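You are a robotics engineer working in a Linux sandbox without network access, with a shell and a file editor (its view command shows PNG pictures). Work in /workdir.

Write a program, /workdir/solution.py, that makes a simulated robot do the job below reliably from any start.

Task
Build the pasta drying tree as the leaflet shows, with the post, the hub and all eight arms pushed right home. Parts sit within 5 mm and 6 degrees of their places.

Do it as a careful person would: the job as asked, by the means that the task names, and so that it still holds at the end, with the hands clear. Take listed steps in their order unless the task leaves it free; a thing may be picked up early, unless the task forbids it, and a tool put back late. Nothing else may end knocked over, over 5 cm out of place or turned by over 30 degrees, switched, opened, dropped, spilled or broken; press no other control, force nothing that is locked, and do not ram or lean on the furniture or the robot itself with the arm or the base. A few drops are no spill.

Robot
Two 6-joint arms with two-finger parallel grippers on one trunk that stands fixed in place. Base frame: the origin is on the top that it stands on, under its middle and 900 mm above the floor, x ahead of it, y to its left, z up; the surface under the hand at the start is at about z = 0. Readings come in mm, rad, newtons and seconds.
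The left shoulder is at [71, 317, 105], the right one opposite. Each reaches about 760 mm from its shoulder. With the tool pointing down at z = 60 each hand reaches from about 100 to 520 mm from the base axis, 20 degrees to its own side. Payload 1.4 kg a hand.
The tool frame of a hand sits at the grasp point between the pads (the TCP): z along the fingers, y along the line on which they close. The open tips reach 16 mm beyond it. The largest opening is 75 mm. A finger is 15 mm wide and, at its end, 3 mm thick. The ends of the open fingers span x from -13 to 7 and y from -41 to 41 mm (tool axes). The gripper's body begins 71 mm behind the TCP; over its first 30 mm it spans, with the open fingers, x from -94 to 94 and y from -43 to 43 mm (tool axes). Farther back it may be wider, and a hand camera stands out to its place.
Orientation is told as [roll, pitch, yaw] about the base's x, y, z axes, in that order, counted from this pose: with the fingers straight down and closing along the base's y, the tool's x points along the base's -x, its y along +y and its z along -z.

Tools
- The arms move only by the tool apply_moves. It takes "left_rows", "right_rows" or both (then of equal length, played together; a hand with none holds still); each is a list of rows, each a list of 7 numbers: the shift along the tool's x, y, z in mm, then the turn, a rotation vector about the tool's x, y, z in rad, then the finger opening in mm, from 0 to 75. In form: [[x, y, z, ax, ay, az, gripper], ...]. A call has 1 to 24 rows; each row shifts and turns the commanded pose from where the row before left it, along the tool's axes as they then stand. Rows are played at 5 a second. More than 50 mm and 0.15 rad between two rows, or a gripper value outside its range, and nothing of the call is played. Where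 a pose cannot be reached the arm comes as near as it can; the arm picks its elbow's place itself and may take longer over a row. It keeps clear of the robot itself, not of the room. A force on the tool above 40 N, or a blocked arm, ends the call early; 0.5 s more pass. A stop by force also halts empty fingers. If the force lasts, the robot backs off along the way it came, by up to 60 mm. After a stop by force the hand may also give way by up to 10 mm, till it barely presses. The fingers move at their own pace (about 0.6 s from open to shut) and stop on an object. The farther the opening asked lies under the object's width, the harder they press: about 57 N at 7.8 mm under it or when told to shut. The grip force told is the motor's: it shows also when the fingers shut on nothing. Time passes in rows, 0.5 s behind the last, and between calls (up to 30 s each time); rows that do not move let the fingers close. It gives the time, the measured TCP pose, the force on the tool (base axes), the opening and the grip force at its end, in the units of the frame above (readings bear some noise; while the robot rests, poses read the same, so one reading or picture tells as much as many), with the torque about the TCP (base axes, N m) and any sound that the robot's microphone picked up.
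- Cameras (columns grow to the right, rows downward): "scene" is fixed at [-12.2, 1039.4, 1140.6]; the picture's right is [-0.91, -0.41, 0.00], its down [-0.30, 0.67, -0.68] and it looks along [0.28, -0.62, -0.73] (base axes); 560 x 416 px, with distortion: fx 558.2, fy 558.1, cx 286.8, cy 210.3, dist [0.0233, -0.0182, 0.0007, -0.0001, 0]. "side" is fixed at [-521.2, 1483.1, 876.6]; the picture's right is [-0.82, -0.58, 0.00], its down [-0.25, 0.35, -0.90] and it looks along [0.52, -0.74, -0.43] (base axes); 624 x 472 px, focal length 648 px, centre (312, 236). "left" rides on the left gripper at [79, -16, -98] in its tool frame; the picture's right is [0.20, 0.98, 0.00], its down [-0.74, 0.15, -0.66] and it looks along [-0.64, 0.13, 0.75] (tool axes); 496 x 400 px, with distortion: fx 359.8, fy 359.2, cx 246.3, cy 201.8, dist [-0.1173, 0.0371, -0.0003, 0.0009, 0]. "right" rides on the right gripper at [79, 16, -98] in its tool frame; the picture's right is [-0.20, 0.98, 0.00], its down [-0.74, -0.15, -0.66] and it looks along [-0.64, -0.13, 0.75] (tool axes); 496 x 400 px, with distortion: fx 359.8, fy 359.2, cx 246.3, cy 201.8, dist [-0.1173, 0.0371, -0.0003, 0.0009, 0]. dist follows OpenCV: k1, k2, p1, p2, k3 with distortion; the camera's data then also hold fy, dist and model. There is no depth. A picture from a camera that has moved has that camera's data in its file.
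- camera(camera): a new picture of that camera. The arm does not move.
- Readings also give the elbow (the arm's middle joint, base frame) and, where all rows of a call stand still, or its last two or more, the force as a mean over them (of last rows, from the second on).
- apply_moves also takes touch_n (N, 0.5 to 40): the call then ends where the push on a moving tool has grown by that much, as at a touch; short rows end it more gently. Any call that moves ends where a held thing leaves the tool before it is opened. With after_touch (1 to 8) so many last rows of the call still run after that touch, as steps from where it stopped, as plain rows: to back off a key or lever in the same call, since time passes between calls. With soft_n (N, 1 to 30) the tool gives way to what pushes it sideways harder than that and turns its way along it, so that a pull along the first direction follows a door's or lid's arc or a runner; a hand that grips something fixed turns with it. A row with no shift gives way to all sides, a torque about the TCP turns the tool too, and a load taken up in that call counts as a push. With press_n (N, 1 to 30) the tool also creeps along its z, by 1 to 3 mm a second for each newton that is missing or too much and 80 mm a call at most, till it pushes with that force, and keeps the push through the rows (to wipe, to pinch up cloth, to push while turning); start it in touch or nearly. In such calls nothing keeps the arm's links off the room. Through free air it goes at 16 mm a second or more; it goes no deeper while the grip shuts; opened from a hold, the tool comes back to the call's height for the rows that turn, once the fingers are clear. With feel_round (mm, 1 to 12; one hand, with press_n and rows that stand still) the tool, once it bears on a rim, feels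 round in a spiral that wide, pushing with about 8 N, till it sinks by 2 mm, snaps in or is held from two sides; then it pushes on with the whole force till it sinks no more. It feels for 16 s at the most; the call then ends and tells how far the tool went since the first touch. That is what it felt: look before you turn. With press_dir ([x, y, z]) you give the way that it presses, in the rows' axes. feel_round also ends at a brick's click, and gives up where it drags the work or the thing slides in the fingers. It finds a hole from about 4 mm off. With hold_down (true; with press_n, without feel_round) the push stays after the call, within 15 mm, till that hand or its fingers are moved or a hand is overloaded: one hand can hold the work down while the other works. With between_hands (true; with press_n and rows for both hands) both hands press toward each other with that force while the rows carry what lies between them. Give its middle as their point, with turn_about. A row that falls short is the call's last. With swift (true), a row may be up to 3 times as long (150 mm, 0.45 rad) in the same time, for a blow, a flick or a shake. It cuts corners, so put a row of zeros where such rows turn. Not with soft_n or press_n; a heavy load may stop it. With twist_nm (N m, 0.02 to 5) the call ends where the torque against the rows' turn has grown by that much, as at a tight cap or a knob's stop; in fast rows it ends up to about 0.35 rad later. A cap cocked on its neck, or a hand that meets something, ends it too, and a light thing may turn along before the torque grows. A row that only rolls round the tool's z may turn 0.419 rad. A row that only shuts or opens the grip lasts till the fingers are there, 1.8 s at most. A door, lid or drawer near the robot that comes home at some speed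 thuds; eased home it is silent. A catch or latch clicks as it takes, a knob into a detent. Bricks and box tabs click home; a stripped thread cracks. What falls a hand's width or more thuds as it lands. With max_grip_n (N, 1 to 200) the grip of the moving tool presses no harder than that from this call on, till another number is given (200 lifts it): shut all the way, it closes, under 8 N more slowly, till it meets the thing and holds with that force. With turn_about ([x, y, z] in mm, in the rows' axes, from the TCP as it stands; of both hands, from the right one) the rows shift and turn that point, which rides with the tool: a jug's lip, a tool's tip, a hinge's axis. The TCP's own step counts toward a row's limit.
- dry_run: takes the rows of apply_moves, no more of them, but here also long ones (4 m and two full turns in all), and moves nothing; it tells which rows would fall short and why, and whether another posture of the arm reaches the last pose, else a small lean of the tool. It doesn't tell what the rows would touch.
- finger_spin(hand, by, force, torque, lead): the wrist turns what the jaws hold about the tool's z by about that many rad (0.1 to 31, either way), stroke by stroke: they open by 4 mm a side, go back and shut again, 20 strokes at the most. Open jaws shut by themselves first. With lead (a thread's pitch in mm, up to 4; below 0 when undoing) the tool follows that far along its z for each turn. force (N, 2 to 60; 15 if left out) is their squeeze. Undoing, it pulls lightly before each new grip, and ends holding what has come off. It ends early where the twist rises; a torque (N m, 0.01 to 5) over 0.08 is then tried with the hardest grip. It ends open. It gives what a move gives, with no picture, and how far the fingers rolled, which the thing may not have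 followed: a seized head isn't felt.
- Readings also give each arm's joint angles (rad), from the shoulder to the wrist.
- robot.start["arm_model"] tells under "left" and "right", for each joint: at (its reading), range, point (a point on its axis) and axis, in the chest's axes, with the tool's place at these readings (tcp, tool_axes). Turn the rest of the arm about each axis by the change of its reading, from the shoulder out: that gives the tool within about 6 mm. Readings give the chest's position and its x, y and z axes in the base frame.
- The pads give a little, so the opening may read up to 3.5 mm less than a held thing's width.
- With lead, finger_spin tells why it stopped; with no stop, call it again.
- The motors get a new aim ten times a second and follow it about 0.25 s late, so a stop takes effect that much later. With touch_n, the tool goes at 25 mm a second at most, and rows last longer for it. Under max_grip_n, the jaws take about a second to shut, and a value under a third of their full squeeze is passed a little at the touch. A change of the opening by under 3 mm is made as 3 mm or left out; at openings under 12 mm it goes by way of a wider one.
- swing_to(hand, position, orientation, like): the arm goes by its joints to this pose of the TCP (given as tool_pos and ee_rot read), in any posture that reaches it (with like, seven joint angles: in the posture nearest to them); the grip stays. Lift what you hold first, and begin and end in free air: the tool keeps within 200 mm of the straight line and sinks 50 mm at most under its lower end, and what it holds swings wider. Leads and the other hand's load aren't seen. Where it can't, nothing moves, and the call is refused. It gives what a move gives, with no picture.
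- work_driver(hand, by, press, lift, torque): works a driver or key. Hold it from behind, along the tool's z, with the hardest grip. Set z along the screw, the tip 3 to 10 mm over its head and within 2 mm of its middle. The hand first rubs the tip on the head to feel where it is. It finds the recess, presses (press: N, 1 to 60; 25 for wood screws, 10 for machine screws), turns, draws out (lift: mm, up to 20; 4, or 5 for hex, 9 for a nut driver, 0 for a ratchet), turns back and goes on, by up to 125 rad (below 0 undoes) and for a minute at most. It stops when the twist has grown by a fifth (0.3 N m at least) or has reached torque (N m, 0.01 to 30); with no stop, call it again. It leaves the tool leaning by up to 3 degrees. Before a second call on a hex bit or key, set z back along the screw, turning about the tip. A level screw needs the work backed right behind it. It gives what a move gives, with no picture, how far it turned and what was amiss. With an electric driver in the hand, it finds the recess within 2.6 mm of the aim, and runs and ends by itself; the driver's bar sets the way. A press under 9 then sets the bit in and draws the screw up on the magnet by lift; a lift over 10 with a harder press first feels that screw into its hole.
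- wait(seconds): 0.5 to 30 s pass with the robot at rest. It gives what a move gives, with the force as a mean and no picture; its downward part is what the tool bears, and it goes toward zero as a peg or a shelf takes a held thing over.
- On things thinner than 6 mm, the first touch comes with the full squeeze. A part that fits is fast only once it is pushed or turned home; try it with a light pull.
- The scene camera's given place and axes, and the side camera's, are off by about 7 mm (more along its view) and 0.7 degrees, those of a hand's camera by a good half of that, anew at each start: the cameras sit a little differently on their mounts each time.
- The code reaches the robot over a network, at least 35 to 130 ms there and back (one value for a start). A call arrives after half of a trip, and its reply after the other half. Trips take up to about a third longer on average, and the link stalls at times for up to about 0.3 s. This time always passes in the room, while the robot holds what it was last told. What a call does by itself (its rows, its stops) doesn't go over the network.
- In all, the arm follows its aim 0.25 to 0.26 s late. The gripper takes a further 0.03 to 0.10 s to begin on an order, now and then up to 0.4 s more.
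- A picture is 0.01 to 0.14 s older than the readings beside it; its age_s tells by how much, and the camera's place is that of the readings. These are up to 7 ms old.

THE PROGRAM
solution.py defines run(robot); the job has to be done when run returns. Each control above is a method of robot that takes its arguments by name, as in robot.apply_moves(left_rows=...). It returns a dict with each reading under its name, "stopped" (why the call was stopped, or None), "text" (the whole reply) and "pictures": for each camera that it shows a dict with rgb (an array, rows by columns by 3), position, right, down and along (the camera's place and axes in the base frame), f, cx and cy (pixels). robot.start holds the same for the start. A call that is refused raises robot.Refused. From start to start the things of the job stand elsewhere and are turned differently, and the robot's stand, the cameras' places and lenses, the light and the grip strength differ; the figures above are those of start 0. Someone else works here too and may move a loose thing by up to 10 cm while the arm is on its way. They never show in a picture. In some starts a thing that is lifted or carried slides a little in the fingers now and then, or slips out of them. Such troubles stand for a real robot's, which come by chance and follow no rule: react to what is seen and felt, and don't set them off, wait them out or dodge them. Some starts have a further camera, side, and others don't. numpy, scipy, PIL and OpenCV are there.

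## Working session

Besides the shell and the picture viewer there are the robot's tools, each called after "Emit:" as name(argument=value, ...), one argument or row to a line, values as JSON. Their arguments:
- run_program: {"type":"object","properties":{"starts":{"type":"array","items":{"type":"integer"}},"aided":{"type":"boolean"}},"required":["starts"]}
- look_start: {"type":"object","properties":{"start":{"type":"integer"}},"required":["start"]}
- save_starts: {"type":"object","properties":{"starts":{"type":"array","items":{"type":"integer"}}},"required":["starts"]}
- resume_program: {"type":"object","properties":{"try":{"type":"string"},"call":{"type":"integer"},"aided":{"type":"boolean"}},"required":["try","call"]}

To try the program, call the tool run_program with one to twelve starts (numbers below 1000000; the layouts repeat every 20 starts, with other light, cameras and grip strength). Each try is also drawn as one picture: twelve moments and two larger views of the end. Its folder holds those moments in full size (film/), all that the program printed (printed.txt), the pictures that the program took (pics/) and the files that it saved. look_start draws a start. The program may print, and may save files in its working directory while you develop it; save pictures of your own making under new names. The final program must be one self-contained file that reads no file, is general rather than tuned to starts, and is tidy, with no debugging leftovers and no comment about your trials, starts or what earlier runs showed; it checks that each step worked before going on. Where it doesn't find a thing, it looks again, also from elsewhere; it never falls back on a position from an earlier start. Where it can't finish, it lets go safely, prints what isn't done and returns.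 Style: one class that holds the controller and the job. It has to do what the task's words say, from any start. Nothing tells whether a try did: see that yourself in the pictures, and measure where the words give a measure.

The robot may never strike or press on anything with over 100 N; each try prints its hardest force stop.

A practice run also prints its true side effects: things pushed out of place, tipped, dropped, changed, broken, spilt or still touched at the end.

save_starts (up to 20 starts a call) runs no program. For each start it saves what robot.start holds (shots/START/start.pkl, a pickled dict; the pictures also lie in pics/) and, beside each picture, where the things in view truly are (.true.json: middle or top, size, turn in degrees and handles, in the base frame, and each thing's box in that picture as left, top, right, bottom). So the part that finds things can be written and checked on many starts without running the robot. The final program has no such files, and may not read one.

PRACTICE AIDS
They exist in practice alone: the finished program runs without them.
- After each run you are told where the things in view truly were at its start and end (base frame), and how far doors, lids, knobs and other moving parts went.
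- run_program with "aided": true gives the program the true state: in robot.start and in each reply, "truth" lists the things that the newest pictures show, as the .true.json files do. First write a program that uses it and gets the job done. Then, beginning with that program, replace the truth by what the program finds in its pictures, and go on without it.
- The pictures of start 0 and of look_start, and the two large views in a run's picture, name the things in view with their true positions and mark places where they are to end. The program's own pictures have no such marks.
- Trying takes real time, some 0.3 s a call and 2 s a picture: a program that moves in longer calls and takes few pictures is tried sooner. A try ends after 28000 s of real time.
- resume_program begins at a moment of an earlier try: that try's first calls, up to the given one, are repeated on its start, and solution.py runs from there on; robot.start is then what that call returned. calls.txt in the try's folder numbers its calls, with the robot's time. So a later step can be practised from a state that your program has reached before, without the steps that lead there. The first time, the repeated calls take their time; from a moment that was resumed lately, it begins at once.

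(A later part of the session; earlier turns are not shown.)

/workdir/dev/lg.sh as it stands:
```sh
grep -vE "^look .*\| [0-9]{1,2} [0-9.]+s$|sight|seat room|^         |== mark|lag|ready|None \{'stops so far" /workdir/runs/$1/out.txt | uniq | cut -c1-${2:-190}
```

Emit:
run_program(
  starts=[102,105,103,107,110,111,113,114,115,116],
  aided=true,
)

```text
start 102: the program ran to its end; ended at 556 s after 354 calls; force stops 0; side effects: drier arm6 is still touched; picture: runs/041_start102/film.png
truly, at the start (base frame, mm): drying tree post middle [360.0, 70.0, 20.0], turned -90.0 degrees; drying tree hub middle [440.0, 365.0, 38.0], turned -90.0 degrees; drying arm middle [420.0, 444.0, 24.0], turned -90.0 degrees; drying arm middle [420.0, 488.0, 24.0], turned -90.0 degrees; drying arm middle [420.0, 532.0, 24.0], turned -90.0 degrees; drying arm middle [420.0, 576.0, 24.0], turned -90.0 degrees; drying arm middle [420.0, -6.0, 24.0], turned -90.0 degrees; drying arm middle [420.0, -50.0, 24.0], turned -90.0 degrees; drying arm middle [420.0, -94.0, 24.0], turned -90.0 degrees; drying arm middle [420.0, -138.0, 24.0], turned -90.0 degrees; pasta dough piece middle [320.0, -360.0, 8.0], turned 100.0 degrees; salad spinner lid middle [658.0, -220.0, 143.0], turned to -0.0 degrees (shut 0.0, open 100.0); spinner basket middle [660.0, -220.0, 57.0], turned to 0.0 degrees (shut 0.0, open 360.0); salad spinner middle [669.0, -220.0, 70.0], turned -90.0 degrees; bean cup middle [289.0, 799.0, 35.0], turned 120.0 degrees; salad spinner crank middle [707.0, -220.0, 184.0], turned to 0.0 degrees (shut 0.0, open 360.0)
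truly, at the end (base frame, mm): drying tree post middle [376.0, 184.0, 144.0], turned -100.0 degrees; drying tree hub middle [376.0, 184.0, 284.0], turned -99.0 degrees; drying arm middle [420.0, 444.0, 24.0], turned -90.0 degrees; drying arm middle [420.0, 488.0, 24.0], turned -90.0 degrees; drying arm middle [420.0, 532.0, 24.0], turned -90.0 degrees; drying arm middle [420.0, 576.0, 24.0], turned -90.0 degrees; drying arm middle [360.0, 82.0, 277.0], turned -5.0 degrees; drying arm middle [421.0, -50.0, 82.0], turned -90.0 degrees; drying arm middle [420.0, -94.0, 24.0], turned -90.0 degrees; drying arm middle [420.0, -138.0, 24.0], turned -90.0 degrees; drying tree foot middle [376.0, 184.0, 21.0], turned -100.0 degrees; green pastry board middle [365.0, 220.0, 12.0], turned -90.0 degrees; washed lettuce heart middle [688.0, 37.0, 16.0], turned 102.0 degrees; spinner basket middle [660.0, -220.0, 57.0], turned to 0.0 degrees (shut 0.0, open 360.0); pasta dough piece middle [320.0, -360.0, 8.0], turned 100.0 degrees; salad spinner lid middle [658.0, -220.0, 143.0], turned to -0.0 degrees (shut 0.0, open 100.0)
truly, parts that move: salad spinner lid turns from 0 (shut) to 100 (open) degrees: -0 at the start, -0 to -0 on the way, -0 at the end; spinner basket turns from 0 (shut) to 360 (open) degrees: 0 at the start, 0 to 0 on the way, 0 at the end; salad spinner crank turns from 0 (shut) to 360 (open) degrees: 0 at the start, 0 to 0 on the way, 0 at the end; mill hopper turns from 0 (shut) to 90 (open) degrees: 0 at the start, 0 to 0 on the way, 0 at the end
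Setback: max() iterable argument is empty.
Traceback (most recent call last):
ValueError: max() iterable argument is empty
Setback: max() iterable argument is empty.
Traceback (most recent call last):
ValueError: max() iterable argument is empty
Setback: max() iterable argument is empty.
Traceback (most recent call last):
ValueError: max() iterable argument is empty
Setback: max() iterable argument is empty.
Traceback (most recent call last):
ValueError: max() iterable argument is empty
Setback: max() iterable argument is empty.
Traceback (most recent call last):
real 735 s, cpu 134 s

start 105: the program ran to its end; ended at 2128 s after 1295 calls; force stops 0; side effects: drier foot tipped; picture: runs/041_start105/film.png
truly, at the start (base frame, mm): drying tree post middle [360.0, 70.0, 20.0], turned -90.0 degrees; drying tree hub middle [473.0, 323.0, 38.0], turned 41.0 degrees; drying arm middle [420.0, 444.0, 24.0], turned -90.0 degrees; drying arm middle [420.0, 488.0, 24.0], turned -90.0 degrees; drying arm middle [420.0, 532.0, 24.0], turned -90.0 degrees; drying arm middle [420.0, 576.0, 24.0], turned -90.0 degrees; drying arm middle [420.0, -6.0, 24.0], turned -90.0 degrees; drying arm middle [420.0, -50.0, 24.0], turned -90.0 degrees; drying arm middle [420.0, -94.0, 24.0], turned -90.0 degrees; drying arm middle [420.0, -138.0, 24.0], turned -90.0 degrees; pasta dough piece middle [320.0, -360.0, 8.0], turned 100.0 degrees; bean cup middle [289.0, 799.0, 35.0], turned 120.0 degrees; salad spinner lid middle [658.0, -220.0, 143.0], turned to -0.0 degrees (shut 0.0, open 100.0); spinner basket middle [660.0, -220.0, 57.0], turned to 0.0 degrees (shut 0.0, open 360.0); salad spinner middle [669.0, -220.0, 70.0], turned -90.0 degrees; salad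 spinner crank middle [707.0, -220.0, 184.0], turned to 0.0 degrees (shut 0.0, open 360.0)
truly, at the end (base frame, mm): drying tree post middle [377.0, 86.0, 52.0], turned -90.0 degrees; drying tree hub middle [473.0, 323.0, 38.0], turned 41.0 degrees; drying arm middle [420.0, 444.0, 24.0], turned -90.0 degrees; drying arm middle [420.0, 488.0, 24.0], turned -90.0 degrees; drying arm middle [420.0, 532.0, 24.0], turned -90.0 degrees; drying arm middle [420.0, 576.0, 24.0], turned -90.0 degrees; drying arm middle [420.0, -6.0, 24.0], turned -90.0 degrees; drying arm middle [420.0, -50.0, 24.0], turned -90.0 degrees; drying arm middle [420.0, -94.0, 24.0], turned -90.0 degrees; drying arm middle [420.0, -138.0, 24.0], turned -90.0 degrees; pasta dough piece middle [320.0, -360.0, 8.0], turned 100.0 degrees; bean cup middle [289.0, 799.0, 35.0], turned 120.0 degrees; green pastry board middle [365.0, 220.0, 12.0], turned -90.0 degrees
truly, parts that move: salad spinner lid turns from 0 (shut) to 100 (open) degrees: -0 at the start, -0 to -0 on the way, -0 at the end; spinner basket turns from 0 (shut) to 360 (open) degrees: 0 at the start, 0 to 0 on the way, 0 at the end; salad spinner crank turns from 0 (shut) to 360 (open) degrees: 0 at the start, 0 to 0 on the way, 0 at the end; middle bench drawer slides from 0 (shut) to 330 (open) mm: 0 at the start, 0 to 0 on the way, 0 at the end
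Setback: the post sits badly in the fingers.
Setback: the foot is not to be seen.
Setback: the foot is not to be seen.
Setback: the foot is not to be seen.
Setback: the foot is not to be seen.
Setback: the foot is not to be seen.
Setback: the foot is not to be seen.
Setback: the foot is not to be seen.
Setback: the foot is not to be seen.
Setback: the foot is not to be seen.
Setback: the foot is not to be seen.
Setback: the foot is not to be seen.
Setback: the foot is not to be seen.
Not home: 1 x post, 1 x hub, 8 x rod.
real 2000 s, cpu 474 s

start 103: the program ran to its end; ended at 1324 s after 790 calls; force stops 0; side effects: none; picture: runs/041_start103/film.png
truly, at the start (base frame, mm): drying tree post middle [360.0, 120.0, 20.0], turned -90.0 degrees; drying tree hub middle [387.0, 424.0, 38.0], turned -157.0 degrees; drying arm middle [420.0, 494.0, 24.0], turned -90.0 degrees; drying arm middle [420.0, 538.0, 24.0], turned -90.0 degrees; drying arm middle [420.0, 582.0, 24.0], turned -90.0 degrees; drying arm middle [420.0, 626.0, 24.0], turned -90.0 degrees; drying arm middle [420.0, 44.0, 24.0], turned -90.0 degrees; drying arm middle [420.0, 0.0, 24.0], turned -90.0 degrees; drying arm middle [420.0, -44.0, 24.0], turned -90.0 degrees; drying arm middle [420.0, -88.0, 24.0], turned -90.0 degrees; pasta dough piece middle [320.0, -310.0, 8.0], turned 100.0 degrees; salad spinner lid middle [658.0, -170.0, 143.0], turned to -0.0 degrees (shut 0.0, open 100.0); spinner basket middle [660.0, -170.0, 57.0], turned to 0.0 degrees (shut 0.0, open 360.0); salad spinner middle [669.0, -170.0, 70.0], turned -90.0 degrees; salad spinner crank middle [707.0, -170.0, 184.0], turned to 0.0 degrees (shut 0.0, open 360.0); bean cup middle [289.0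, 849.0, 35.0], turned 120.0 degrees
truly, at the end (base frame, mm): drying tree post middle [344.0, 220.0, 144.0], turned 179.0 degrees; drying tree hub middle [343.0, 220.0, 284.0], turned 179.0 degrees; drying arm middle [416.0, 294.0, 277.0], turned -48.0 degrees; drying arm middle [240.0, 224.0, 277.0], turned -89.0 degrees; drying arm middle [271.0, 293.0, 278.0], turned -141.0 degrees; drying arm middle [346.0, 323.0, 277.0], turned 22.0 degrees; drying arm middle [344.0, 117.0, 277.0], turned 4.0 degrees; drying arm middle [415.0, 147.0, 277.0], turned -128.0 degrees; drying arm middle [447.0, 215.0, 277.0], turned -116.0 degrees; drying arm middle [271.0, 147.0, 278.0], turned -51.0 degrees; pasta dough piece middle [320.0, -310.0, 8.0], turned 100.0 degrees; green pastry board middle [365.0, 270.0, 12.0], turned -90.0 degrees; drying tree foot middle [343.0, 220.0, 21.0], turned -91.0 degrees
truly, parts that move: salad spinner lid turns from 0 (shut) to 100 (open) degrees: -0 at the start, -0 to -0 on the way, -0 at the end; spinner basket turns from 0 (shut) to 360 (open) degrees: 0 at the start, 0 to 0 on the way, 0 at the end; salad spinner crank turns from 0 (shut) to 360 (open) degrees: 0 at the start, 0 to 0 on the way, 0 at the end; west bench drawer slides from 0 (shut) to 330 (open) mm: 0 at the start, 0 to 0 on the way, 0 at the end; middle bench drawer slides from 0 (shut) to 330 (open) mm: 0 at the start, 0 to 0 on the way, 0 at the end
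Setback: the post has been moved.
real 1597 s, cpu 269 s

start 107: the program ran to its end; ended at 1111 s after 720 calls; force stops 0; side effects: none; picture: runs/041_start107/film.png
truly, at the start (base frame, mm): drying tree post middle [360.0, 70.0, 20.0], turned -90.0 degrees; drying tree hub middle [474.0, 349.0, 38.0], turned -21.0 degrees; drying arm middle [420.0, 444.0, 24.0], turned -90.0 degrees; drying arm middle [420.0, 488.0, 24.0], turned -90.0 degrees; drying arm middle [420.0, 532.0, 24.0], turned -90.0 degrees; drying arm middle [420.0, 576.0, 24.0], turned -90.0 degrees; drying arm middle [420.0, -6.0, 24.0], turned -90.0 degrees; drying arm middle [420.0, -50.0, 24.0], turned -90.0 degrees; drying arm middle [420.0, -94.0, 24.0], turned -90.0 degrees; drying arm middle [420.0, -138.0, 24.0], turned -90.0 degrees; pasta dough piece middle [320.0, -360.0, 8.0], turned 100.0 degrees; salad spinner lid middle [658.0, -220.0, 143.0], turned to -0.0 degrees (shut 0.0, open 100.0); spinner basket middle [660.0, -220.0, 57.0], turned to 0.0 degrees (shut 0.0, open 360.0); salad spinner middle [669.0, -220.0, 70.0], turned -90.0 degrees; bean cup middle [289.0, 799.0, 35.0], turned 120.0 degrees; salad spinner crank middle [707.0, -220.0, 184.0], turned to 0.0 degrees (shut 0.0, open 360.0)
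truly, at the end (base frame, mm): drying tree post middle [345.0, 212.0, 144.0], turned -93.0 degrees; drying tree hub middle [345.0, 212.0, 284.0], turned -3.0 degrees; drying arm middle [354.0, 315.0, 277.0], turned -9.0 degrees; drying arm middle [242.0, 222.0, 277.0], turned -93.0 degrees; drying arm middle [420.0, 283.0, 277.0], turned -49.0 degrees; drying arm middle [420.0, 576.0, 24.0], turned -90.0 degrees; drying arm middle [342.0, 109.0, 277.0], turned 3.0 degrees; drying arm middle [415.0, 136.0, 277.0], turned -129.0 degrees; drying arm middle [448.0, 207.0, 277.0], turned -116.0 degrees; drying arm middle [262.0, 140.0, 277.0], turned -54.0 degrees; pasta dough piece middle [320.0, -360.0, 8.0], turned 100.0 degrees; drying tree foot middle [344.0, 212.0, 21.0], turned -93.0 degrees; green pastry board middle [365.0, 220.0, 12.0], turned -90.0 degrees
truly, parts that move: salad spinner lid turns from 0 (shut) to 100 (open) degrees: -0 at the start, -0 to -0 on the way, -0 at the end; spinner basket turns from 0 (shut) to 360 (open) degrees: 0 at the start, 0 to 0 on the way, 0 at the end; salad spinner crank turns from 0 (shut) to 360 (open) degrees: 0 at the start, 0 to 0 on the way, 0 at the end
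Setback: the right arm is at a joint limit.
Setback: the right arm is at a joint limit.
Setback: the right arm is at a joint limit.
Setback: the right arm is at a joint limit.
Setback: the right arm is at a joint limit.
Setback: the right arm is at a joint limit.
Setback: the right arm is at a joint limit.
Setback: the right arm is at a joint limit.
Setback: the right arm is at a joint limit.
Setback: the right arm is at a joint limit.
Setback: the right arm is at a joint limit.
Setback: the right arm is at a joint limit.
Setback: the right arm is at a joint limit.
Setback: the right arm is at a joint limit.
real 1345 s, cpu 203 s

start 110: the program ran to its end; ended at 1281 s after 808 calls; force stops 0; side effects: none; picture: runs/041_start110/film.png
truly, at the start (base frame, mm): drying tree post middle [360.0, 20.0, 20.0], turned -90.0 degrees; drying tree hub middle [464.0, 318.0, 38.0], turned -102.0 degrees; drying arm middle [420.0, 394.0, 24.0], turned -90.0 degrees; drying arm middle [420.0, 438.0, 24.0], turned -90.0 degrees; drying arm middle [420.0, 482.0, 24.0], turned -90.0 degrees; drying arm middle [420.0, 526.0, 24.0], turned -90.0 degrees; drying arm middle [420.0, -56.0, 24.0], turned -90.0 degrees; drying arm middle [420.0, -100.0, 24.0], turned -90.0 degrees; drying arm middle [420.0, -144.0, 24.0], turned -90.0 degrees; drying arm middle [420.0, -188.0, 24.0], turned -90.0 degrees; green pastry board middle [365.0, 170.0, 12.0], turned -90.0 degrees; drying tree foot middle [325.0, 170.0, 21.0], turned -90.0 degrees; pasta dough piece middle [320.0, -410.0, 8.0], turned 100.0 degrees; drying tree leaflet middle [640.0, 250.0, 133.0], turned -90.0 degrees; salad spinner lid middle [658.0, -270.0, 143.0], turned to -0.0 degrees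 (shut 0.0, open 100.0); spinner basket middle [660.0, -270.0, 57.0], turned to 0.0 degrees (shut 0.0, open 360.0)
truly, at the end (base frame, mm): drying tree post middle [363.0, 159.0, 144.0], turned -8.0 degrees; drying tree hub middle [364.0, 159.0, 284.0], turned -98.0 degrees; drying arm middle [262.0, 174.0, 277.0], turned -91.0 degrees; drying arm middle [380.0, 261.0, 277.0], turned 14.0 degrees; drying arm middle [299.0, 240.0, 277.0], turned -148.0 degrees; drying arm middle [445.0, 223.0, 278.0], turned -54.0 degrees; drying arm middle [352.0, 57.0, 277.0], turned -3.0 degrees; drying arm middle [466.0, 147.0, 277.0], turned 107.0 degrees; drying arm middle [428.0, 79.0, 277.0], turned 42.0 degrees; drying arm middle [283.0, 95.0, 277.0], turned -58.0 degrees; pasta dough piece middle [320.0, -410.0, 8.0], turned 100.0 degrees; bean cup middle [289.0, 749.0, 35.0], turned 120.0 degrees
truly, parts that move: salad spinner lid turns from 0 (shut) to 100 (open) degrees: -0 at the start, -0 to -0 on the way, -0 at the end; spinner basket turns from 0 (shut) to 360 (open) degrees: 0 at the start, 0 to 0 on the way, 0 at the end; salad spinner crank turns from 0 (shut) to 360 (open) degrees: 0 at the start, 0 to 0 on the way, 0 at the end; middle bench drawer slides from 0 (shut) to 330 (open) mm: 0 at the start, 0 to 0 on the way, 0 at the end
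real 1545 s, cpu 270 s

start 111: the program ran to its end; ended at 1603 s after 946 calls; force stops 0; side effects: none; picture: runs/041_start111/film.png
truly, at the start (base frame, mm): drying tree post middle [360.0, 70.0, 20.0], turned -90.0 degrees; drying tree hub middle [428.0, 371.0, 38.0], turned -80.0 degrees; drying arm middle [420.0, 444.0, 24.0], turned -90.0 degrees; drying arm middle [420.0, 488.0, 24.0], turned -90.0 degrees; drying arm middle [420.0, 532.0, 24.0], turned -90.0 degrees; drying arm middle [420.0, 576.0, 24.0], turned -90.0 degrees; drying arm middle [420.0, -6.0, 24.0], turned -90.0 degrees; drying arm middle [420.0, -50.0, 24.0], turned -90.0 degrees; drying arm middle [420.0, -94.0, 24.0], turned -90.0 degrees; drying arm middle [420.0, -138.0, 24.0], turned -90.0 degrees; pasta dough piece middle [320.0, -360.0, 8.0], turned 100.0 degrees; salad spinner lid middle [658.0, -220.0, 143.0], turned to -0.0 degrees (shut 0.0, open 100.0); spinner basket middle [660.0, -220.0, 57.0], turned to 0.0 degrees (shut 0.0, open 360.0); salad spinner middle [669.0, -220.0, 70.0], turned -90.0 degrees; bean cup middle [289.0, 799.0, 35.0], turned 120.0 degrees; salad spinner crank middle [707.0, -220.0, 184.0], turned to 0.0 degrees (shut 0.0, open 360.0)
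truly, at the end (base frame, mm): drying tree post middle [366.0, 194.0, 144.0], turned 172.0 degrees; drying tree hub middle [366.0, 194.0, 284.0], turned -99.0 degrees; drying arm middle [265.0, 213.0, 277.0], turned -94.0 degrees; drying arm middle [382.0, 296.0, 277.0], turned 18.0 degrees; drying arm middle [303.0, 275.0, 277.0], turned -149.0 degrees; drying arm middle [448.0, 257.0, 277.0], turned -55.0 degrees; drying arm middle [350.0, 93.0, 277.0], turned -6.0 degrees; drying arm middle [468.0, 175.0, 277.0], turned -125.0 degrees; drying arm middle [427.0, 111.0, 277.0], turned 39.0 degrees; drying arm middle [285.0, 131.0, 277.0], turned -59.0 degrees; pasta dough piece middle [320.0, -360.0, 8.0], turned 100.0 degrees; green pastry board middle [365.0, 220.0, 12.0], turned -90.0 degrees
truly, parts that move: salad spinner lid turns from 0 (shut) to 100 (open) degrees: -0 at the start, -0 to -0 on the way, -0 at the end; spinner basket turns from 0 (shut) to 360 (open) degrees: 0 at the start, 0 to 0 on the way, 0 at the end; salad spinner crank turns from 0 (shut) to 360 (open) degrees: 0 at the start, 0 to 0 on the way, 0 at the end
Setback: no hand can get at the rod to push it home.
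Setback: no hand can get at the rod to push it home.
real 1854 s, cpu 354 s

start 113: the program ran to its end; ended at 1316 s after 816 calls; force stops 0; side effects: none; picture: runs/041_start113/film.png
truly, at the start (base frame, mm): drying tree post middle [360.0, 70.0, 20.0], turned -90.0 degrees; drying tree hub middle [463.0, 324.0, 38.0], turned 91.0 degrees; drying arm middle [420.0, 444.0, 24.0], turned -90.0 degrees; drying arm middle [420.0, 488.0, 24.0], turned -90.0 degrees; drying arm middle [420.0, 532.0, 24.0], turned -90.0 degrees; drying arm middle [420.0, 576.0, 24.0], turned -90.0 degrees; drying arm middle [420.0, -6.0, 24.0], turned -90.0 degrees; drying arm middle [420.0, -50.0, 24.0], turned -90.0 degrees; drying arm middle [420.0, -94.0, 24.0], turned -90.0 degrees; drying arm middle [420.0, -138.0, 24.0], turned -90.0 degrees; pasta dough piece middle [320.0, -360.0, 8.0], turned 100.0 degrees; salad spinner lid middle [658.0, -220.0, 143.0], turned to -0.0 degrees (shut 0.0, open 100.0); spinner basket middle [660.0, -220.0, 57.0], turned to 0.0 degrees (shut 0.0, open 360.0); salad spinner middle [669.0, -220.0, 70.0], turned -90.0 degrees; bean cup middle [289.0, 799.0, 35.0], turned 120.0 degrees; salad spinner crank middle [707.0, -220.0, 184.0], turned to 0.0 degrees (shut 0.0, open 360.0)
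truly, at the end (base frame, mm): drying tree post middle [365.0, 194.0, 144.0], turned 171.0 degrees; drying tree hub middle [365.0, 194.0, 284.0], turned 81.0 degrees; drying arm middle [263.0, 213.0, 277.0], turned -98.0 degrees; drying arm middle [384.0, 296.0, 277.0], turned 13.0 degrees; drying arm middle [301.0, 276.0, 277.0], turned -149.0 degrees; drying arm middle [448.0, 256.0, 278.0], turned -56.0 degrees; drying arm middle [349.0, 93.0, 277.0], turned -6.0 degrees; drying arm middle [466.0, 177.0, 277.0], turned -124.0 degrees; drying arm middle [283.0, 131.0, 277.0], turned -59.0 degrees; drying arm middle [425.0, 110.0, 277.0], turned 38.0 degrees; pasta dough piece middle [320.0, -360.0, 8.0], turned 100.0 degrees; bean cup middle [289.0, 799.0, 35.0], turned 120.0 degrees
truly, parts that move: salad spinner lid turns from 0 (shut) to 100 (open) degrees: -0 at the start, -0 to -0 on the way, -0 at the end; spinner basket turns from 0 (shut) to 360 (open) degrees: 0 at the start, 0 to 0 on the way, 0 at the end; salad spinner crank turns from 0 (shut) to 360 (open) degrees: 0 at the start, 0 to 0 on the way, 0 at the end
real 1578 s, cpu 261 s

start 114: the program ran to its end; ended at 1250 s after 787 calls; force stops 0; side effects: none; picture: runs/041_start114/film.png
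truly, at the start (base frame, mm): drying tree post middle [360.0, 120.0, 20.0], turned -90.0 degrees; drying tree hub middle [468.0, 430.0, 38.0], turned -171.0 degrees; drying arm middle [420.0, 494.0, 24.0], turned -90.0 degrees; drying arm middle [420.0, 538.0, 24.0], turned -90.0 degrees; drying arm middle [420.0, 582.0, 24.0], turned -90.0 degrees; drying arm middle [420.0, 626.0, 24.0], turned -90.0 degrees; drying arm middle [420.0, 44.0, 24.0], turned -90.0 degrees; drying arm middle [420.0, 0.0, 24.0], turned -90.0 degrees; drying arm middle [420.0, -44.0, 24.0], turned -90.0 degrees; drying arm middle [420.0, -88.0, 24.0], turned -90.0 degrees; pasta dough piece middle [320.0, -310.0, 8.0], turned 100.0 degrees; salad spinner lid middle [658.0, -170.0, 143.0], turned to -0.0 degrees (shut 0.0, open 100.0); spinner basket middle [660.0, -170.0, 57.0], turned to 0.0 degrees (shut 0.0, open 360.0); salad spinner middle [669.0, -170.0, 70.0], turned -90.0 degrees; salad spinner crank middle [707.0, -170.0, 184.0], turned to 0.0 degrees (shut 0.0, open 360.0); drying tree foot middle [325.0, 270.0, 21.0], turned -90.0 degrees
truly, at the end (base frame, mm): drying tree post middle [382.0, 220.0, 144.0], turned 172.0 degrees; drying tree hub middle [382.0, 220.0, 284.0], turned 172.0 degrees; drying arm middle [462.0, 285.0, 277.0], turned -54.0 degrees; drying arm middle [442.0, 136.0, 277.0], turned -138.0 degrees; drying arm middle [319.0, 302.0, 278.0], turned -148.0 degrees; drying arm middle [280.0, 235.0, 277.0], turned -100.0 degrees; drying arm middle [400.0, 321.0, 277.0], turned 14.0 degrees; drying arm middle [368.0, 118.0, 277.0], turned -4.0 degrees; drying arm middle [484.0, 207.0, 277.0], turned 106.0 degrees; drying arm middle [301.0, 156.0,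 277.0], turned -59.0 degrees; pasta dough piece middle [320.0, -310.0, 8.0], turned 100.0 degrees; green pastry board middle [365.0, 270.0, 12.0], turned -90.0 degrees; bean cup middle [289.0, 849.0, 35.0], turned 120.0 degrees; drying tree foot middle [381.0, 220.0, 21.0], turned -98.0 degrees
truly, parts that move: salad spinner lid turns from 0 (shut) to 100 (open) degrees: -0 at the start, -0 to -0 on the way, -0 at the end; spinner basket turns from 0 (shut) to 360 (open) degrees: 0 at the start, 0 to 0 on the way, 0 at the end; salad spinner crank turns from 0 (shut) to 360 (open) degrees: 0 at the start, 0 to 0 on the way, 0 at the end
Setback: the post and its place are not seen well enough.
real 1550 s, cpu 259 s

start 115: the program ran to its end; ended at 1136 s after 699 calls; force stops 0; side effects: none; picture: runs/041_start115/film.png
truly, at the start (base frame, mm): drying tree post middle [360.0, 70.0, 20.0], turned -90.0 degrees; drying tree hub middle [440.0, 365.0, 38.0], turned -90.0 degrees; drying arm middle [420.0, 444.0, 24.0], turned -90.0 degrees; drying arm middle [420.0, 488.0, 24.0], turned -90.0 degrees; drying arm middle [420.0, 532.0, 24.0], turned -90.0 degrees; drying arm middle [420.0, 576.0, 24.0], turned -90.0 degrees; drying arm middle [420.0, -6.0, 24.0], turned -90.0 degrees; drying arm middle [420.0, -50.0, 24.0], turned -90.0 degrees; drying arm middle [420.0, -94.0, 24.0], turned -90.0 degrees; drying arm middle [420.0, -138.0, 24.0], turned -90.0 degrees; pasta dough piece middle [320.0, -360.0, 8.0], turned 100.0 degrees; salad spinner lid middle [658.0, -220.0, 143.0], turned to -0.0 degrees (shut 0.0, open 100.0); spinner basket middle [660.0, -220.0, 57.0], turned to 0.0 degrees (shut 0.0, open 360.0);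 salad spinner middle [669.0, -220.0, 70.0], turned -90.0 degrees; bean cup middle [289.0, 799.0, 35.0], turned 120.0 degrees; salad spinner crank middle [707.0, -220.0, 184.0], turned to 0.0 degrees (shut 0.0, open 360.0)
truly, at the end (base frame, mm): drying tree post middle [366.0, 197.0, 144.0], turned 172.0 degrees; drying tree hub middle [366.0, 197.0, 284.0], turned -98.0 degrees; drying arm middle [301.0, 277.0, 277.0], turned -148.0 degrees; drying arm middle [264.0, 209.0, 277.0], turned -93.0 degrees; drying arm middle [382.0, 299.0, 277.0], turned 15.0 degrees; drying arm middle [448.0, 261.0, 278.0], turned -54.0 degrees; drying arm middle [352.0, 95.0, 277.0], turned -5.0 degrees; drying arm middle [468.0, 183.0, 277.0], turned -122.0 degrees; drying arm middle [285.0, 133.0, 277.0], turned -59.0 degrees; drying arm middle [430.0, 116.0, 277.0], turned 41.0 degrees; pasta dough piece middle [320.0, -360.0, 8.0], turned 100.0 degrees; bean cup middle [289.0, 799.0, 35.0], turned 120.0 degrees; green pastry board middle [365.0, 220.0, 12.0], turned -90.0 degrees
truly, parts that move: salad spinner lid turns from 0 (shut) to 100 (open) degrees: -0 at the start, -0 to -0 on the way, -0 at the end; spinner basket turns from 0 (shut) to 360 (open) degrees: 0 at the start, 0 to 0 on the way, 0 at the end; salad spinner crank turns from 0 (shut) to 360 (open) degrees: 0 at the start, 0 to 0 on the way, 0 at the end
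real 1352 s, cpu 226 s

start 116: the program ran to its end; ended at 1245 s after 742 calls; force stops 0; side effects: none; picture: runs/041_start116/film.png
truly, at the start (base frame, mm): drying tree post middle [360.0, 120.0, 20.0], turned -90.0 degrees; drying tree hub middle [464.0, 416.0, 38.0], turned 160.0 degrees; drying arm middle [420.0, 494.0, 24.0], turned -90.0 degrees; drying arm middle [420.0, 538.0, 24.0], turned -90.0 degrees; drying arm middle [420.0, 582.0, 24.0], turned -90.0 degrees; drying arm middle [420.0, 626.0, 24.0], turned -90.0 degrees; drying arm middle [420.0, 44.0, 24.0], turned -90.0 degrees; drying arm middle [420.0, 0.0, 24.0], turned -90.0 degrees; drying arm middle [420.0, -88.0, 24.0], turned -90.0 degrees; pasta dough piece middle [320.0, -310.0, 8.0], turned 100.0 degrees; bean cup middle [289.0, 849.0, 35.0], turned 120.0 degrees; salad spinner lid middle [658.0, -170.0, 143.0], turned to -0.0 degrees (shut 0.0, open 100.0); spinner basket middle [660.0, -170.0, 57.0], turned to 0.0 degrees (shut 0.0, open 360.0); salad spinner middle [669.0, -170.0, 70.0], turned -90.0 degrees; salad spinner crank middle [707.0, -170.0, 184.0], turned to 0.0 degrees (shut 0.0, open 360.0); drying tree foot middle [325.0, 270.0, 21.0], turned -90.0 degrees
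truly, at the end (base frame, mm): drying tree post middle [378.0, 186.0, 144.0], turned 171.0 degrees; drying tree hub middle [378.0, 186.0, 284.0], turned 81.0 degrees; drying arm middle [461.0, 248.0, 277.0], turned -57.0 degrees; drying arm middle [397.0, 288.0, 277.0], turned 13.0 degrees; drying arm middle [292.0, 128.0, 277.0], turned -53.0 degrees; drying arm middle [317.0, 270.0, 278.0], turned -151.0 degrees; drying arm middle [276.0, 204.0, 277.0], turned -97.0 degrees; drying arm middle [362.0, 85.0, 277.0], turned -5.0 degrees; drying arm middle [480.0, 170.0, 277.0], turned 105.0 degrees; drying arm middle [438.0, 103.0, 277.0], turned 39.0 degrees; pasta dough piece middle [320.0, -310.0, 8.0], turned 100.0 degrees; green pastry board middle [365.0, 270.0, 12.0], turned -90.0 degrees; bean cup middle [289.0, 849.0, 35.0], turned 120.0 degrees; drying tree foot middle [378.0, 186.0, 21.0], turned -99.0 degrees
truly, parts that move: salad spinner lid turns from 0 (shut) to 100 (open) degrees: -0 at the start, -0 to -0 on the way, -0 at the end; spinner basket turns from 0 (shut) to 360 (open) degrees: 0 at the start, 0 to 0 on the way, 0 at the end; salad spinner crank turns from 0 (shut) to 360 (open) degrees: 0 at the start, 0 to 0 on the way, 0 at the end
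real 1514 s, cpu 261 s
```

```bash
cd /workdir; sh dev/lg.sh 041_start105 170 | head -40; echo; sh dev/lg.sh 041_start102 170 | head -40
```

```text
which 105
job post 1 [351.47  76.2   19.62] place 0 right [ 6.5  0.  50. ] [-0.92  0.   -0.38] direct 13.8
set down [375.22 100.15  20.  ]
   TRUE new place drying tree post [384.0, 93.0, 20.0] -90.0 90
job post 1 [375.67  99.6   19.99] place 0 left [ 6.5  0.  30. ] [-1.  0.  0.] direct 13.6
   TRUE new place drying tree post [331.0, 92.0, 20.0] -90.0 90
look 55 l foot:0.7 rod7:0.7  ABSENT ['post'] | 2-post 0-post 0-post 1.9s
look 57 l post:7.7   | 0-post 8 1.3s
look 61 r foot:2.3 post:11.0 hub:3.0   | 4-post 11 1.9s
look 67 l post:9.7   | 0-post 10 1.3s
set down [375.92  99.24  20.36]
look 83 l post:10.9 rod7:1.1  ABSENT ['foot'] | 22-foot 0-foot 1.7s
look 88 l post:2.1 rod7:0.7 LOST ['foot']  | 3-foot 0-foot 1.8s
   TRUE new place drying tree post [377.0, 86.0, 52.0] -90.0 74
Setback: the post sits badly in the fingers.
look 92 l hub:0.5 rod3:0.6  ABSENT ['post'] | 1-post 0-post 1.5s
look 94 l hub:1.7 LOST ['post']  | 3-post 0-post 2.2s
Setback: the foot is not to be seen.
look 306 r hub:26.2   | 0-hub 20 1.3s
look 314 l hub:24.6 rod3:0.9 rod4:1.0 rod5:1.0 rod6:1.1   | 1-hub 17 1.6s
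Setback: the foot is not to be seen.
   dry right : row 2, 3, 4 (row 2: the arm would meet the other arm; short by 14.0 mm and 0.017 rad; no clear posture reaches the last pose from here; it does with the to
   dry right : row 16, 17 (row 16: the arm would meet the other arm; short by 25.0 mm and 0.035 rad; no clear posture reaches the last pose from here; it does with the to
Setback: the foot is not to be seen.
   dry right : row 5 (row 5: the arm would meet the other arm; short by 16.0 mm and 0.105 rad; no clear posture reaches the last pose from here; it does with the tool tur
Setback: the foot is not to be seen.
Not home: 1 x post, 1 x hub, 8 x rod.

which 102
job post 1 [364.6   76.3   20.45] place 0 left [ 6.5  0.  85. ] [-0.79  0.   -0.61] direct 10.2
set down [364.23 124.39  20.  ]
   TRUE new place drying tree post [360.0, 118.0, 20.0] -90.0 90
job post 1 [364.09 124.39  21.1 ] place 0 left [ 6.5  0.  30. ] [-1.  0.  0.] direct 11.5
   TRUE new place drying tree foot [376.0, 184.0, 21.0] -100.0 0
   inspect 0 2 0.7 0.62 0
job hub 2 [443.43 372.33   7.95] place 1 left [ 0.  0. 53.] [ 0.74  0.2  -0.64] direct 31.9
set down [419.12 348.44   8.  ]
   TRUE new place drying tree hub [415.0, 342.0, 38.0] -90.0 0
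job hub 2 [418.76 348.78   7.89] place 1 left [ 0.  0. 53.] [ 0.81  0.11 -0.57] direct 32.4
   socket 0.026077752108578656
   inspect 1 1 0.0 0.52 0
job rod 7 [424.17   0.37  24.72] place 8 right [ 5.  0. 36.] [-0.71  0.   -0.71] direct 24.5
set down [376.29  72.3   14.  ]
   TRUE new place drying arm [375.0, 65.0, 14.0] -90.0 90
job rod 7 [376.71  71.82  15.19] place 8 right [ 5.  0. 36.] [-0.71  0.   -0.71] direct 20.1
   inspect 8 2 1.1 0.51 0
job rod 8 [424.21 -43.29  24.54] place 2 right [ 5.  0. 36.] [-0.99  0.   -0.13] direct 19.7
Setback: max() iterable argument is empty.
Traceback (most recent call last):
  File "/workdir/dev/main.py", line 1680, in attempt
    return action()
  File "/workdir/dev/main.py", line 1678, in <lambda>
    for action in (lambda: step(*arguments), self.recover):
  File "/workdir/dev/dbg.py", line 88, in advance
    s.mark('job'); super().advance()
  File "/workdir/dev/main.py", line 1648, in advance
    return self.set_down(job)
  File "/workdir/dev/main.py", line 1353, in set_down
    arm, part, spot = job.arm, job.part, self.choose_spot(job)
  File "/workdir/dev/main.py", line 1349, in choose_spot
    return max(options, key=lambda option: option[:2])[2]
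ValueError: max() iterable argument is empty
Setback: max() iterable argument is empty.
Traceback (most recent call last):
  File "/workdir/dev/main.py", line 1680, in attempt
    return action()
  File "/workdir/dev/main.py", line 1678, in <lambda>
    for action in (lambda: step(*arguments), self.recover):
```

```bash
cd /workdir; sh dev/lg.sh 041_start107 170 | tail -22; echo; grep -n -B8 -A6 "no hand can get" runs/041_start111/out.txt | cut -c1-170 | head -50
```

```text
job post 1 [358.83  68.69  20.73] place 0 left [ 6.5  0.  30. ] [-1.  0.  0.] direct 14.3
   TRUE new place drying tree foot [344.0, 212.0, 21.0] -93.0 0
   inspect 0 2 1.4 0.68 0
job hub 2 [471.92 348.09   8.68] place 1 left [ 0.  0. 53.] [ 0.76  0.1  -0.64] direct 34.2
   socket 0.036712115810763446
   inspect 1 1 0.9 0.57 0
job rod 7 [418.93  -7.24  24.36] place 8 right [ 5.  0. 36.] [-0.71  0.   -0.71] direct 24.1
   inspect 8 2 -0.3 0.57 0
job rod 6 [417.28 443.76  25.34] place 4 left [5. 0. 0.] [-0.99  0.    0.13] direct 21.6
   inspect 4 2 2.2 0.55 0
job rod 9 [419.19 -95.02  24.52] place 2 right [ 5.  0. 36.] [-0.99  0.   -0.13] direct 20.1
   inspect 2 3 0.7 0.67 0
job rod 5 [417.79 487.82  24.16] place 6 left [  5.   0. -24.] [-0.71  0.   -0.71] direct 19.8
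   inspect 6 1 1.1 0.77 0
job rod 8 [419.49 -50.75  24.57] place 9 right [ 5.  0. 24.] [-0.97  0.    0.26] direct 13.1
   inspect 9 2 0.0 0.55 0
job rod 4 [417.47 531.75  24.52] place 3 left [ 5.  0. 12.] [-0.97  0.    0.26] direct 18.5
look 367 r hub:1.3 rod4:2.2 rod5:2.3 rod6:5.4 rod7:2.5 rod8:2.3 rod9:1.3   | 4-rod6 9 2.4s
   inspect 3 2 1.6 0.53 0
job rod 10 [ 420.04 -138.74   24.52] place 7 right [5. 0. 0.] [-0.71  0.   -0.71] direct 22.2
Setback: the right arm is at a joint limit.
Not home: 2 x rod.

279-look 491 r foot:1.3 rod4:0.8 rod8:0.5 rod9:0.5 rod10:0.6   | 3 1.0s
280-look 493 l hub:1.0 rod4:0.9 rod7:1.0 rod8:1.0 rod9:1.0   | 4 0.8s
281-look 496 r post:0.5 hub:0.6 rod4:0.4 rod5:0.5 rod6:0.6 rod7:0.6 rod8:0.8 rod9:0.6   | 7 1.1s
282-look 499 l hub:0.6 rod6:0.6   | 1 0.9s
283-look 502 r foot:1.2 hub:0.8 rod4:1.0 rod5:0.8 rod6:1.1 rod8:0.7 rod9:0.9   | 4 0.9s
284-look 505 l hub:0.9 rod3:0.8 rod4:1.0 rod6:0.9 rod8:1.0 rod9:1.5   | 5 0.8s
285-   inspect 2 11 6.9 0.74 0
286-         hub [366. 195. 284.] yaw -98.0 tilt 0 | r102.8 dz-7 az-11 tilt85
287:Setback: no hand can get at the rod to push it home.
288-== mark 506 job t 1301.0
289-look 507 l hub:0.1 rod3:4.0 rod4:0.4 rod6:1.5 rod7:0.5 rod8:0.6 rod9:3.2   | 12 0.9s
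290-look 509 r hub:0.4 rod5:2.0 rod7:0.7 rod10:1.1   | 2 0.9s
291-look 511 l post:0.4 hub:0.5 rod3:0.5 rod5:2.9 rod6:0.9 rod7:0.8 rod8:0.6 rod9:1.3 rod10:2.5   | 10 1.1s
292-look 514 r post:1.1 hub:0.9 rod3:0.7 rod4:1.0 rod6:0.8 rod8:1.3   | 7 1.0s
293-look 516 l foot:1.4 post:1.1 hub:0.9 rod5:0.6 rod6:0.9   | 2 0.9s
294-look 518 r foot:1.8 post:1.6 hub:1.5 rod3:1.6 rod5:1.0 rod6:1.9 rod7:1.1 rod8:1.4   | 7 0.7s
295-look 520 l hub:1.0 rod4:1.3 rod5:0.5 rod6:1.1 rod7:1.3 rod9:1.7   | 6 0.8s
296-look 523 r hub:0.5 rod7:0.3 rod8:0.3 rod9:0.7   | 4 1.0s
297-look 525 l hub:0.5 rod3:0.5 rod4:0.5 rod6:0.6   | 1 0.9s
298-   inspect 2 9 5.4 0.67 0
299-         hub [366. 195. 284.] yaw -98.0 tilt 0 | r102.8 dz-7 az-11 tilt85
300:Setback: no hand can get at the rod to push it home.
301-== mark 526 job t 1365.2
302-look 527 r hub:0.1 rod7:0.5 rod8:0.6 rod9:2.1   | 5 0.7s
303-look 529 l foot:1.2 post:0.9 hub:0.7 rod3:3.2 rod5:2.1 rod6:1.3 rod7:1.0 rod9:3.3 rod10:3.0   | 16 0.7s
304-look 533 r post:1.8 hub:2.0 rod4:3.5 rod5:2.0 rod6:4.5 rod8:1.7 rod9:1.8   | 15 0.9s
305-look 535 l post:2.2 hub:1.9 rod5:1.4 rod7:2.1 rod8:2.4 rod10:1.7   | 6 1.1s
306-look 537 r post:0.5 hub:0.7 rod5:0.9 rod7:1.1 rod8:0.9 rod9:1.0 rod10:0.8   | 3 1.1s
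```

```bash
cd /workdir; sed -n 14,50p runs/041_start105/out.txt | cut -c1-170; ls runs/041_start105/ov | head -30 | tr '\n' ' '; cat dev/mont.py; python dev/mont.py 41_105 3 0.62 'ov/004[0-9]*.jpg' 'ov/00[5-8]*.jpg'
```

```text
look 35 r foot:1.5 post:0.8 rod7:1.5 rod8:1.5   | 6 0.8s
set down [375.22 100.15  20.  ]
look 37 r foot:1.7 post:0.5 rod7:1.6   | 13 0.9s
look 42 r foot:1.4 post:0.5 rod7:1.2   | 5 0.9s
   TRUE new place drying tree post [384.0, 93.0, 20.0] -90.0 90
== mark 42 job t 107.6
job post 1 [375.67  99.6   19.99] place 0 left [ 6.5  0.  30. ] [-1.  0.  0.] direct 13.6
look 48 l foot:2.3 post:2.5 hub:2.8 rod7:2.4   | 12 0.8s
   TRUE new place drying tree post [331.0, 92.0, 20.0] -90.0 90
look 50 l foot:1.0 post:1.8 rod7:1.4   | 8 0.9s
look 55 l foot:0.7 rod7:0.7  ABSENT ['post'] | 2-post 0-post 0-post 1.9s
   seat room 12.785816911931247
look 57 l post:7.7   | 0-post 8 1.3s
look 61 r foot:2.3 post:11.0 hub:3.0   | 4-post 11 1.9s
   sight [-0.34  0.9  -0.28] 1 2.72 [-4.94  0.81 73.19]
look 63 r foot:2.0 post:2.5 hub:2.8   | 6 0.8s
   sight [ 0.46  0.81 -0.36] 2 0.52 [-4.24 -1.48 72.93]
look 66 r foot:0.2 post:0.2 hub:0.2   | 3 0.5s
look 67 l post:9.7   | 0-post 10 1.3s
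   ready [ 0.38  0.24 23.8 ]
         [('post', [325.0, 220.0, 144.0], -90.0, 180), ('foot', [325.0, 220.0, 21.0], -90.0, 0)]
   lag [14.58 -0.02 24.07] [ 9.39 -2.63 22.67] False True
         [('post', [316.0, 219.0, 144.0], -92.0, 178), ('foot', [319.0, 217.0, 21.0], -92.0, 0)]
   lag [21.86 -3.5  28.54] [ 9.34 -6.93 22.7 ] False True
         [('post', [311.0, 216.0, 144.0], -93.0, 178), ('foot', [308.0, 213.0, 21.0], -94.0, 0)]
   seat room -1.530038205290822
set down [375.92  99.24  20.36]
look 83 l post:10.9 rod7:1.1  ABSENT ['foot'] | 22-foot 0-foot 1.7s
look 88 l post:2.1 rod7:0.7 LOST ['foot']  | 3-foot 0-foot 1.8s
   TRUE new place drying tree post [377.0, 86.0, 52.0] -90.0 74
Setback: the post sits badly in the fingers.
== mark 89 job t 236.4
look 92 l hub:0.5 rod3:0.6  ABSENT ['post'] | 1-post 0-post 1.5s
look 94 l hub:1.7 LOST ['post']  | 3-post 0-post 2.2s
look 96 l hub:1.6 rod3:1.6 rod4:1.7   | 4 1.4s
look 99 l    | 2 1.0s
look 101 l post:new rod7:2.0 rod8:2.1 rod9:2.5 rod10:2.2   | 6 1.5s
0004.jpg 0006.jpg 0008.jpg 0010.jpg 0014.jpg 0016.jpg 0019.jpg 0022.jpg 0028.jpg 0030.jpg 0035.jpg 0037.jpg 0042.jpg 0048.jpg 0050.jpg 0055.jpg 0057.jpg 0061.jpg 0063.jpg 0066.jpg 0067.jpg 0083.jpg 0088.jpg 0092.jpg 0094.jpg 0096.jpg 0099.jpg 0101.jpg 0103.jpg 0106.jpg import sys, cv2, numpy as np, glob, os
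def mont(files, out, cols=3, sc=1.0, gam=1.0):
    ims=[]
    for f in files:
        im=cv2.imread(f) if isinstance(f,str) else f
        if gam!=1: im=(255*(im/255.)**gam).astype(np.uint8)
        if sc!=1: im=cv2.resize(im,None,fx=sc,fy=sc,interpolation=cv2.INTER_CUBIC if sc>1 else cv2.INTER_AREA)
        im=im.copy()
        if isinstance(f,str): cv2.putText(im,os.path.basename(f)[:-4],(3,14),0,0.5,(255,255,0),1)
        ims.append(im)
    H=max(i.shape[0] for i in ims); W=max(i.shape[1] for i in ims)
    rows=(len(ims)+cols-1)//cols
    M=np.zeros((rows*H,cols*W,3),np.uint8)
    for k,i in enumerate(ims): M[k//cols*H:k//cols*H+i.shape[0],k%cols*W:k%cols*W+i.shape[1]]=i
    cv2.imwrite(out,M)
if __name__=='__main__':
    a=sys.argv[1].split("_"); run=glob.glob(f"/workdir/runs/{int(a[0]):03d}_"+("start"+a[1] if len(a)>1 else "*"))[0]
    cols=int(sys.argv[2]); sc=float(sys.argv[3])
    fs=[]
    for a in sys.argv[4:]:
        fs+=sorted(glob.glob(f'{run}/pics/{int(a):03d}_*.png')) if a.isdigit() else sorted(glob.glob(f'{run}/{a}'))
    mont(fs,'/workdir/tmp/m.png',cols,sc)
```

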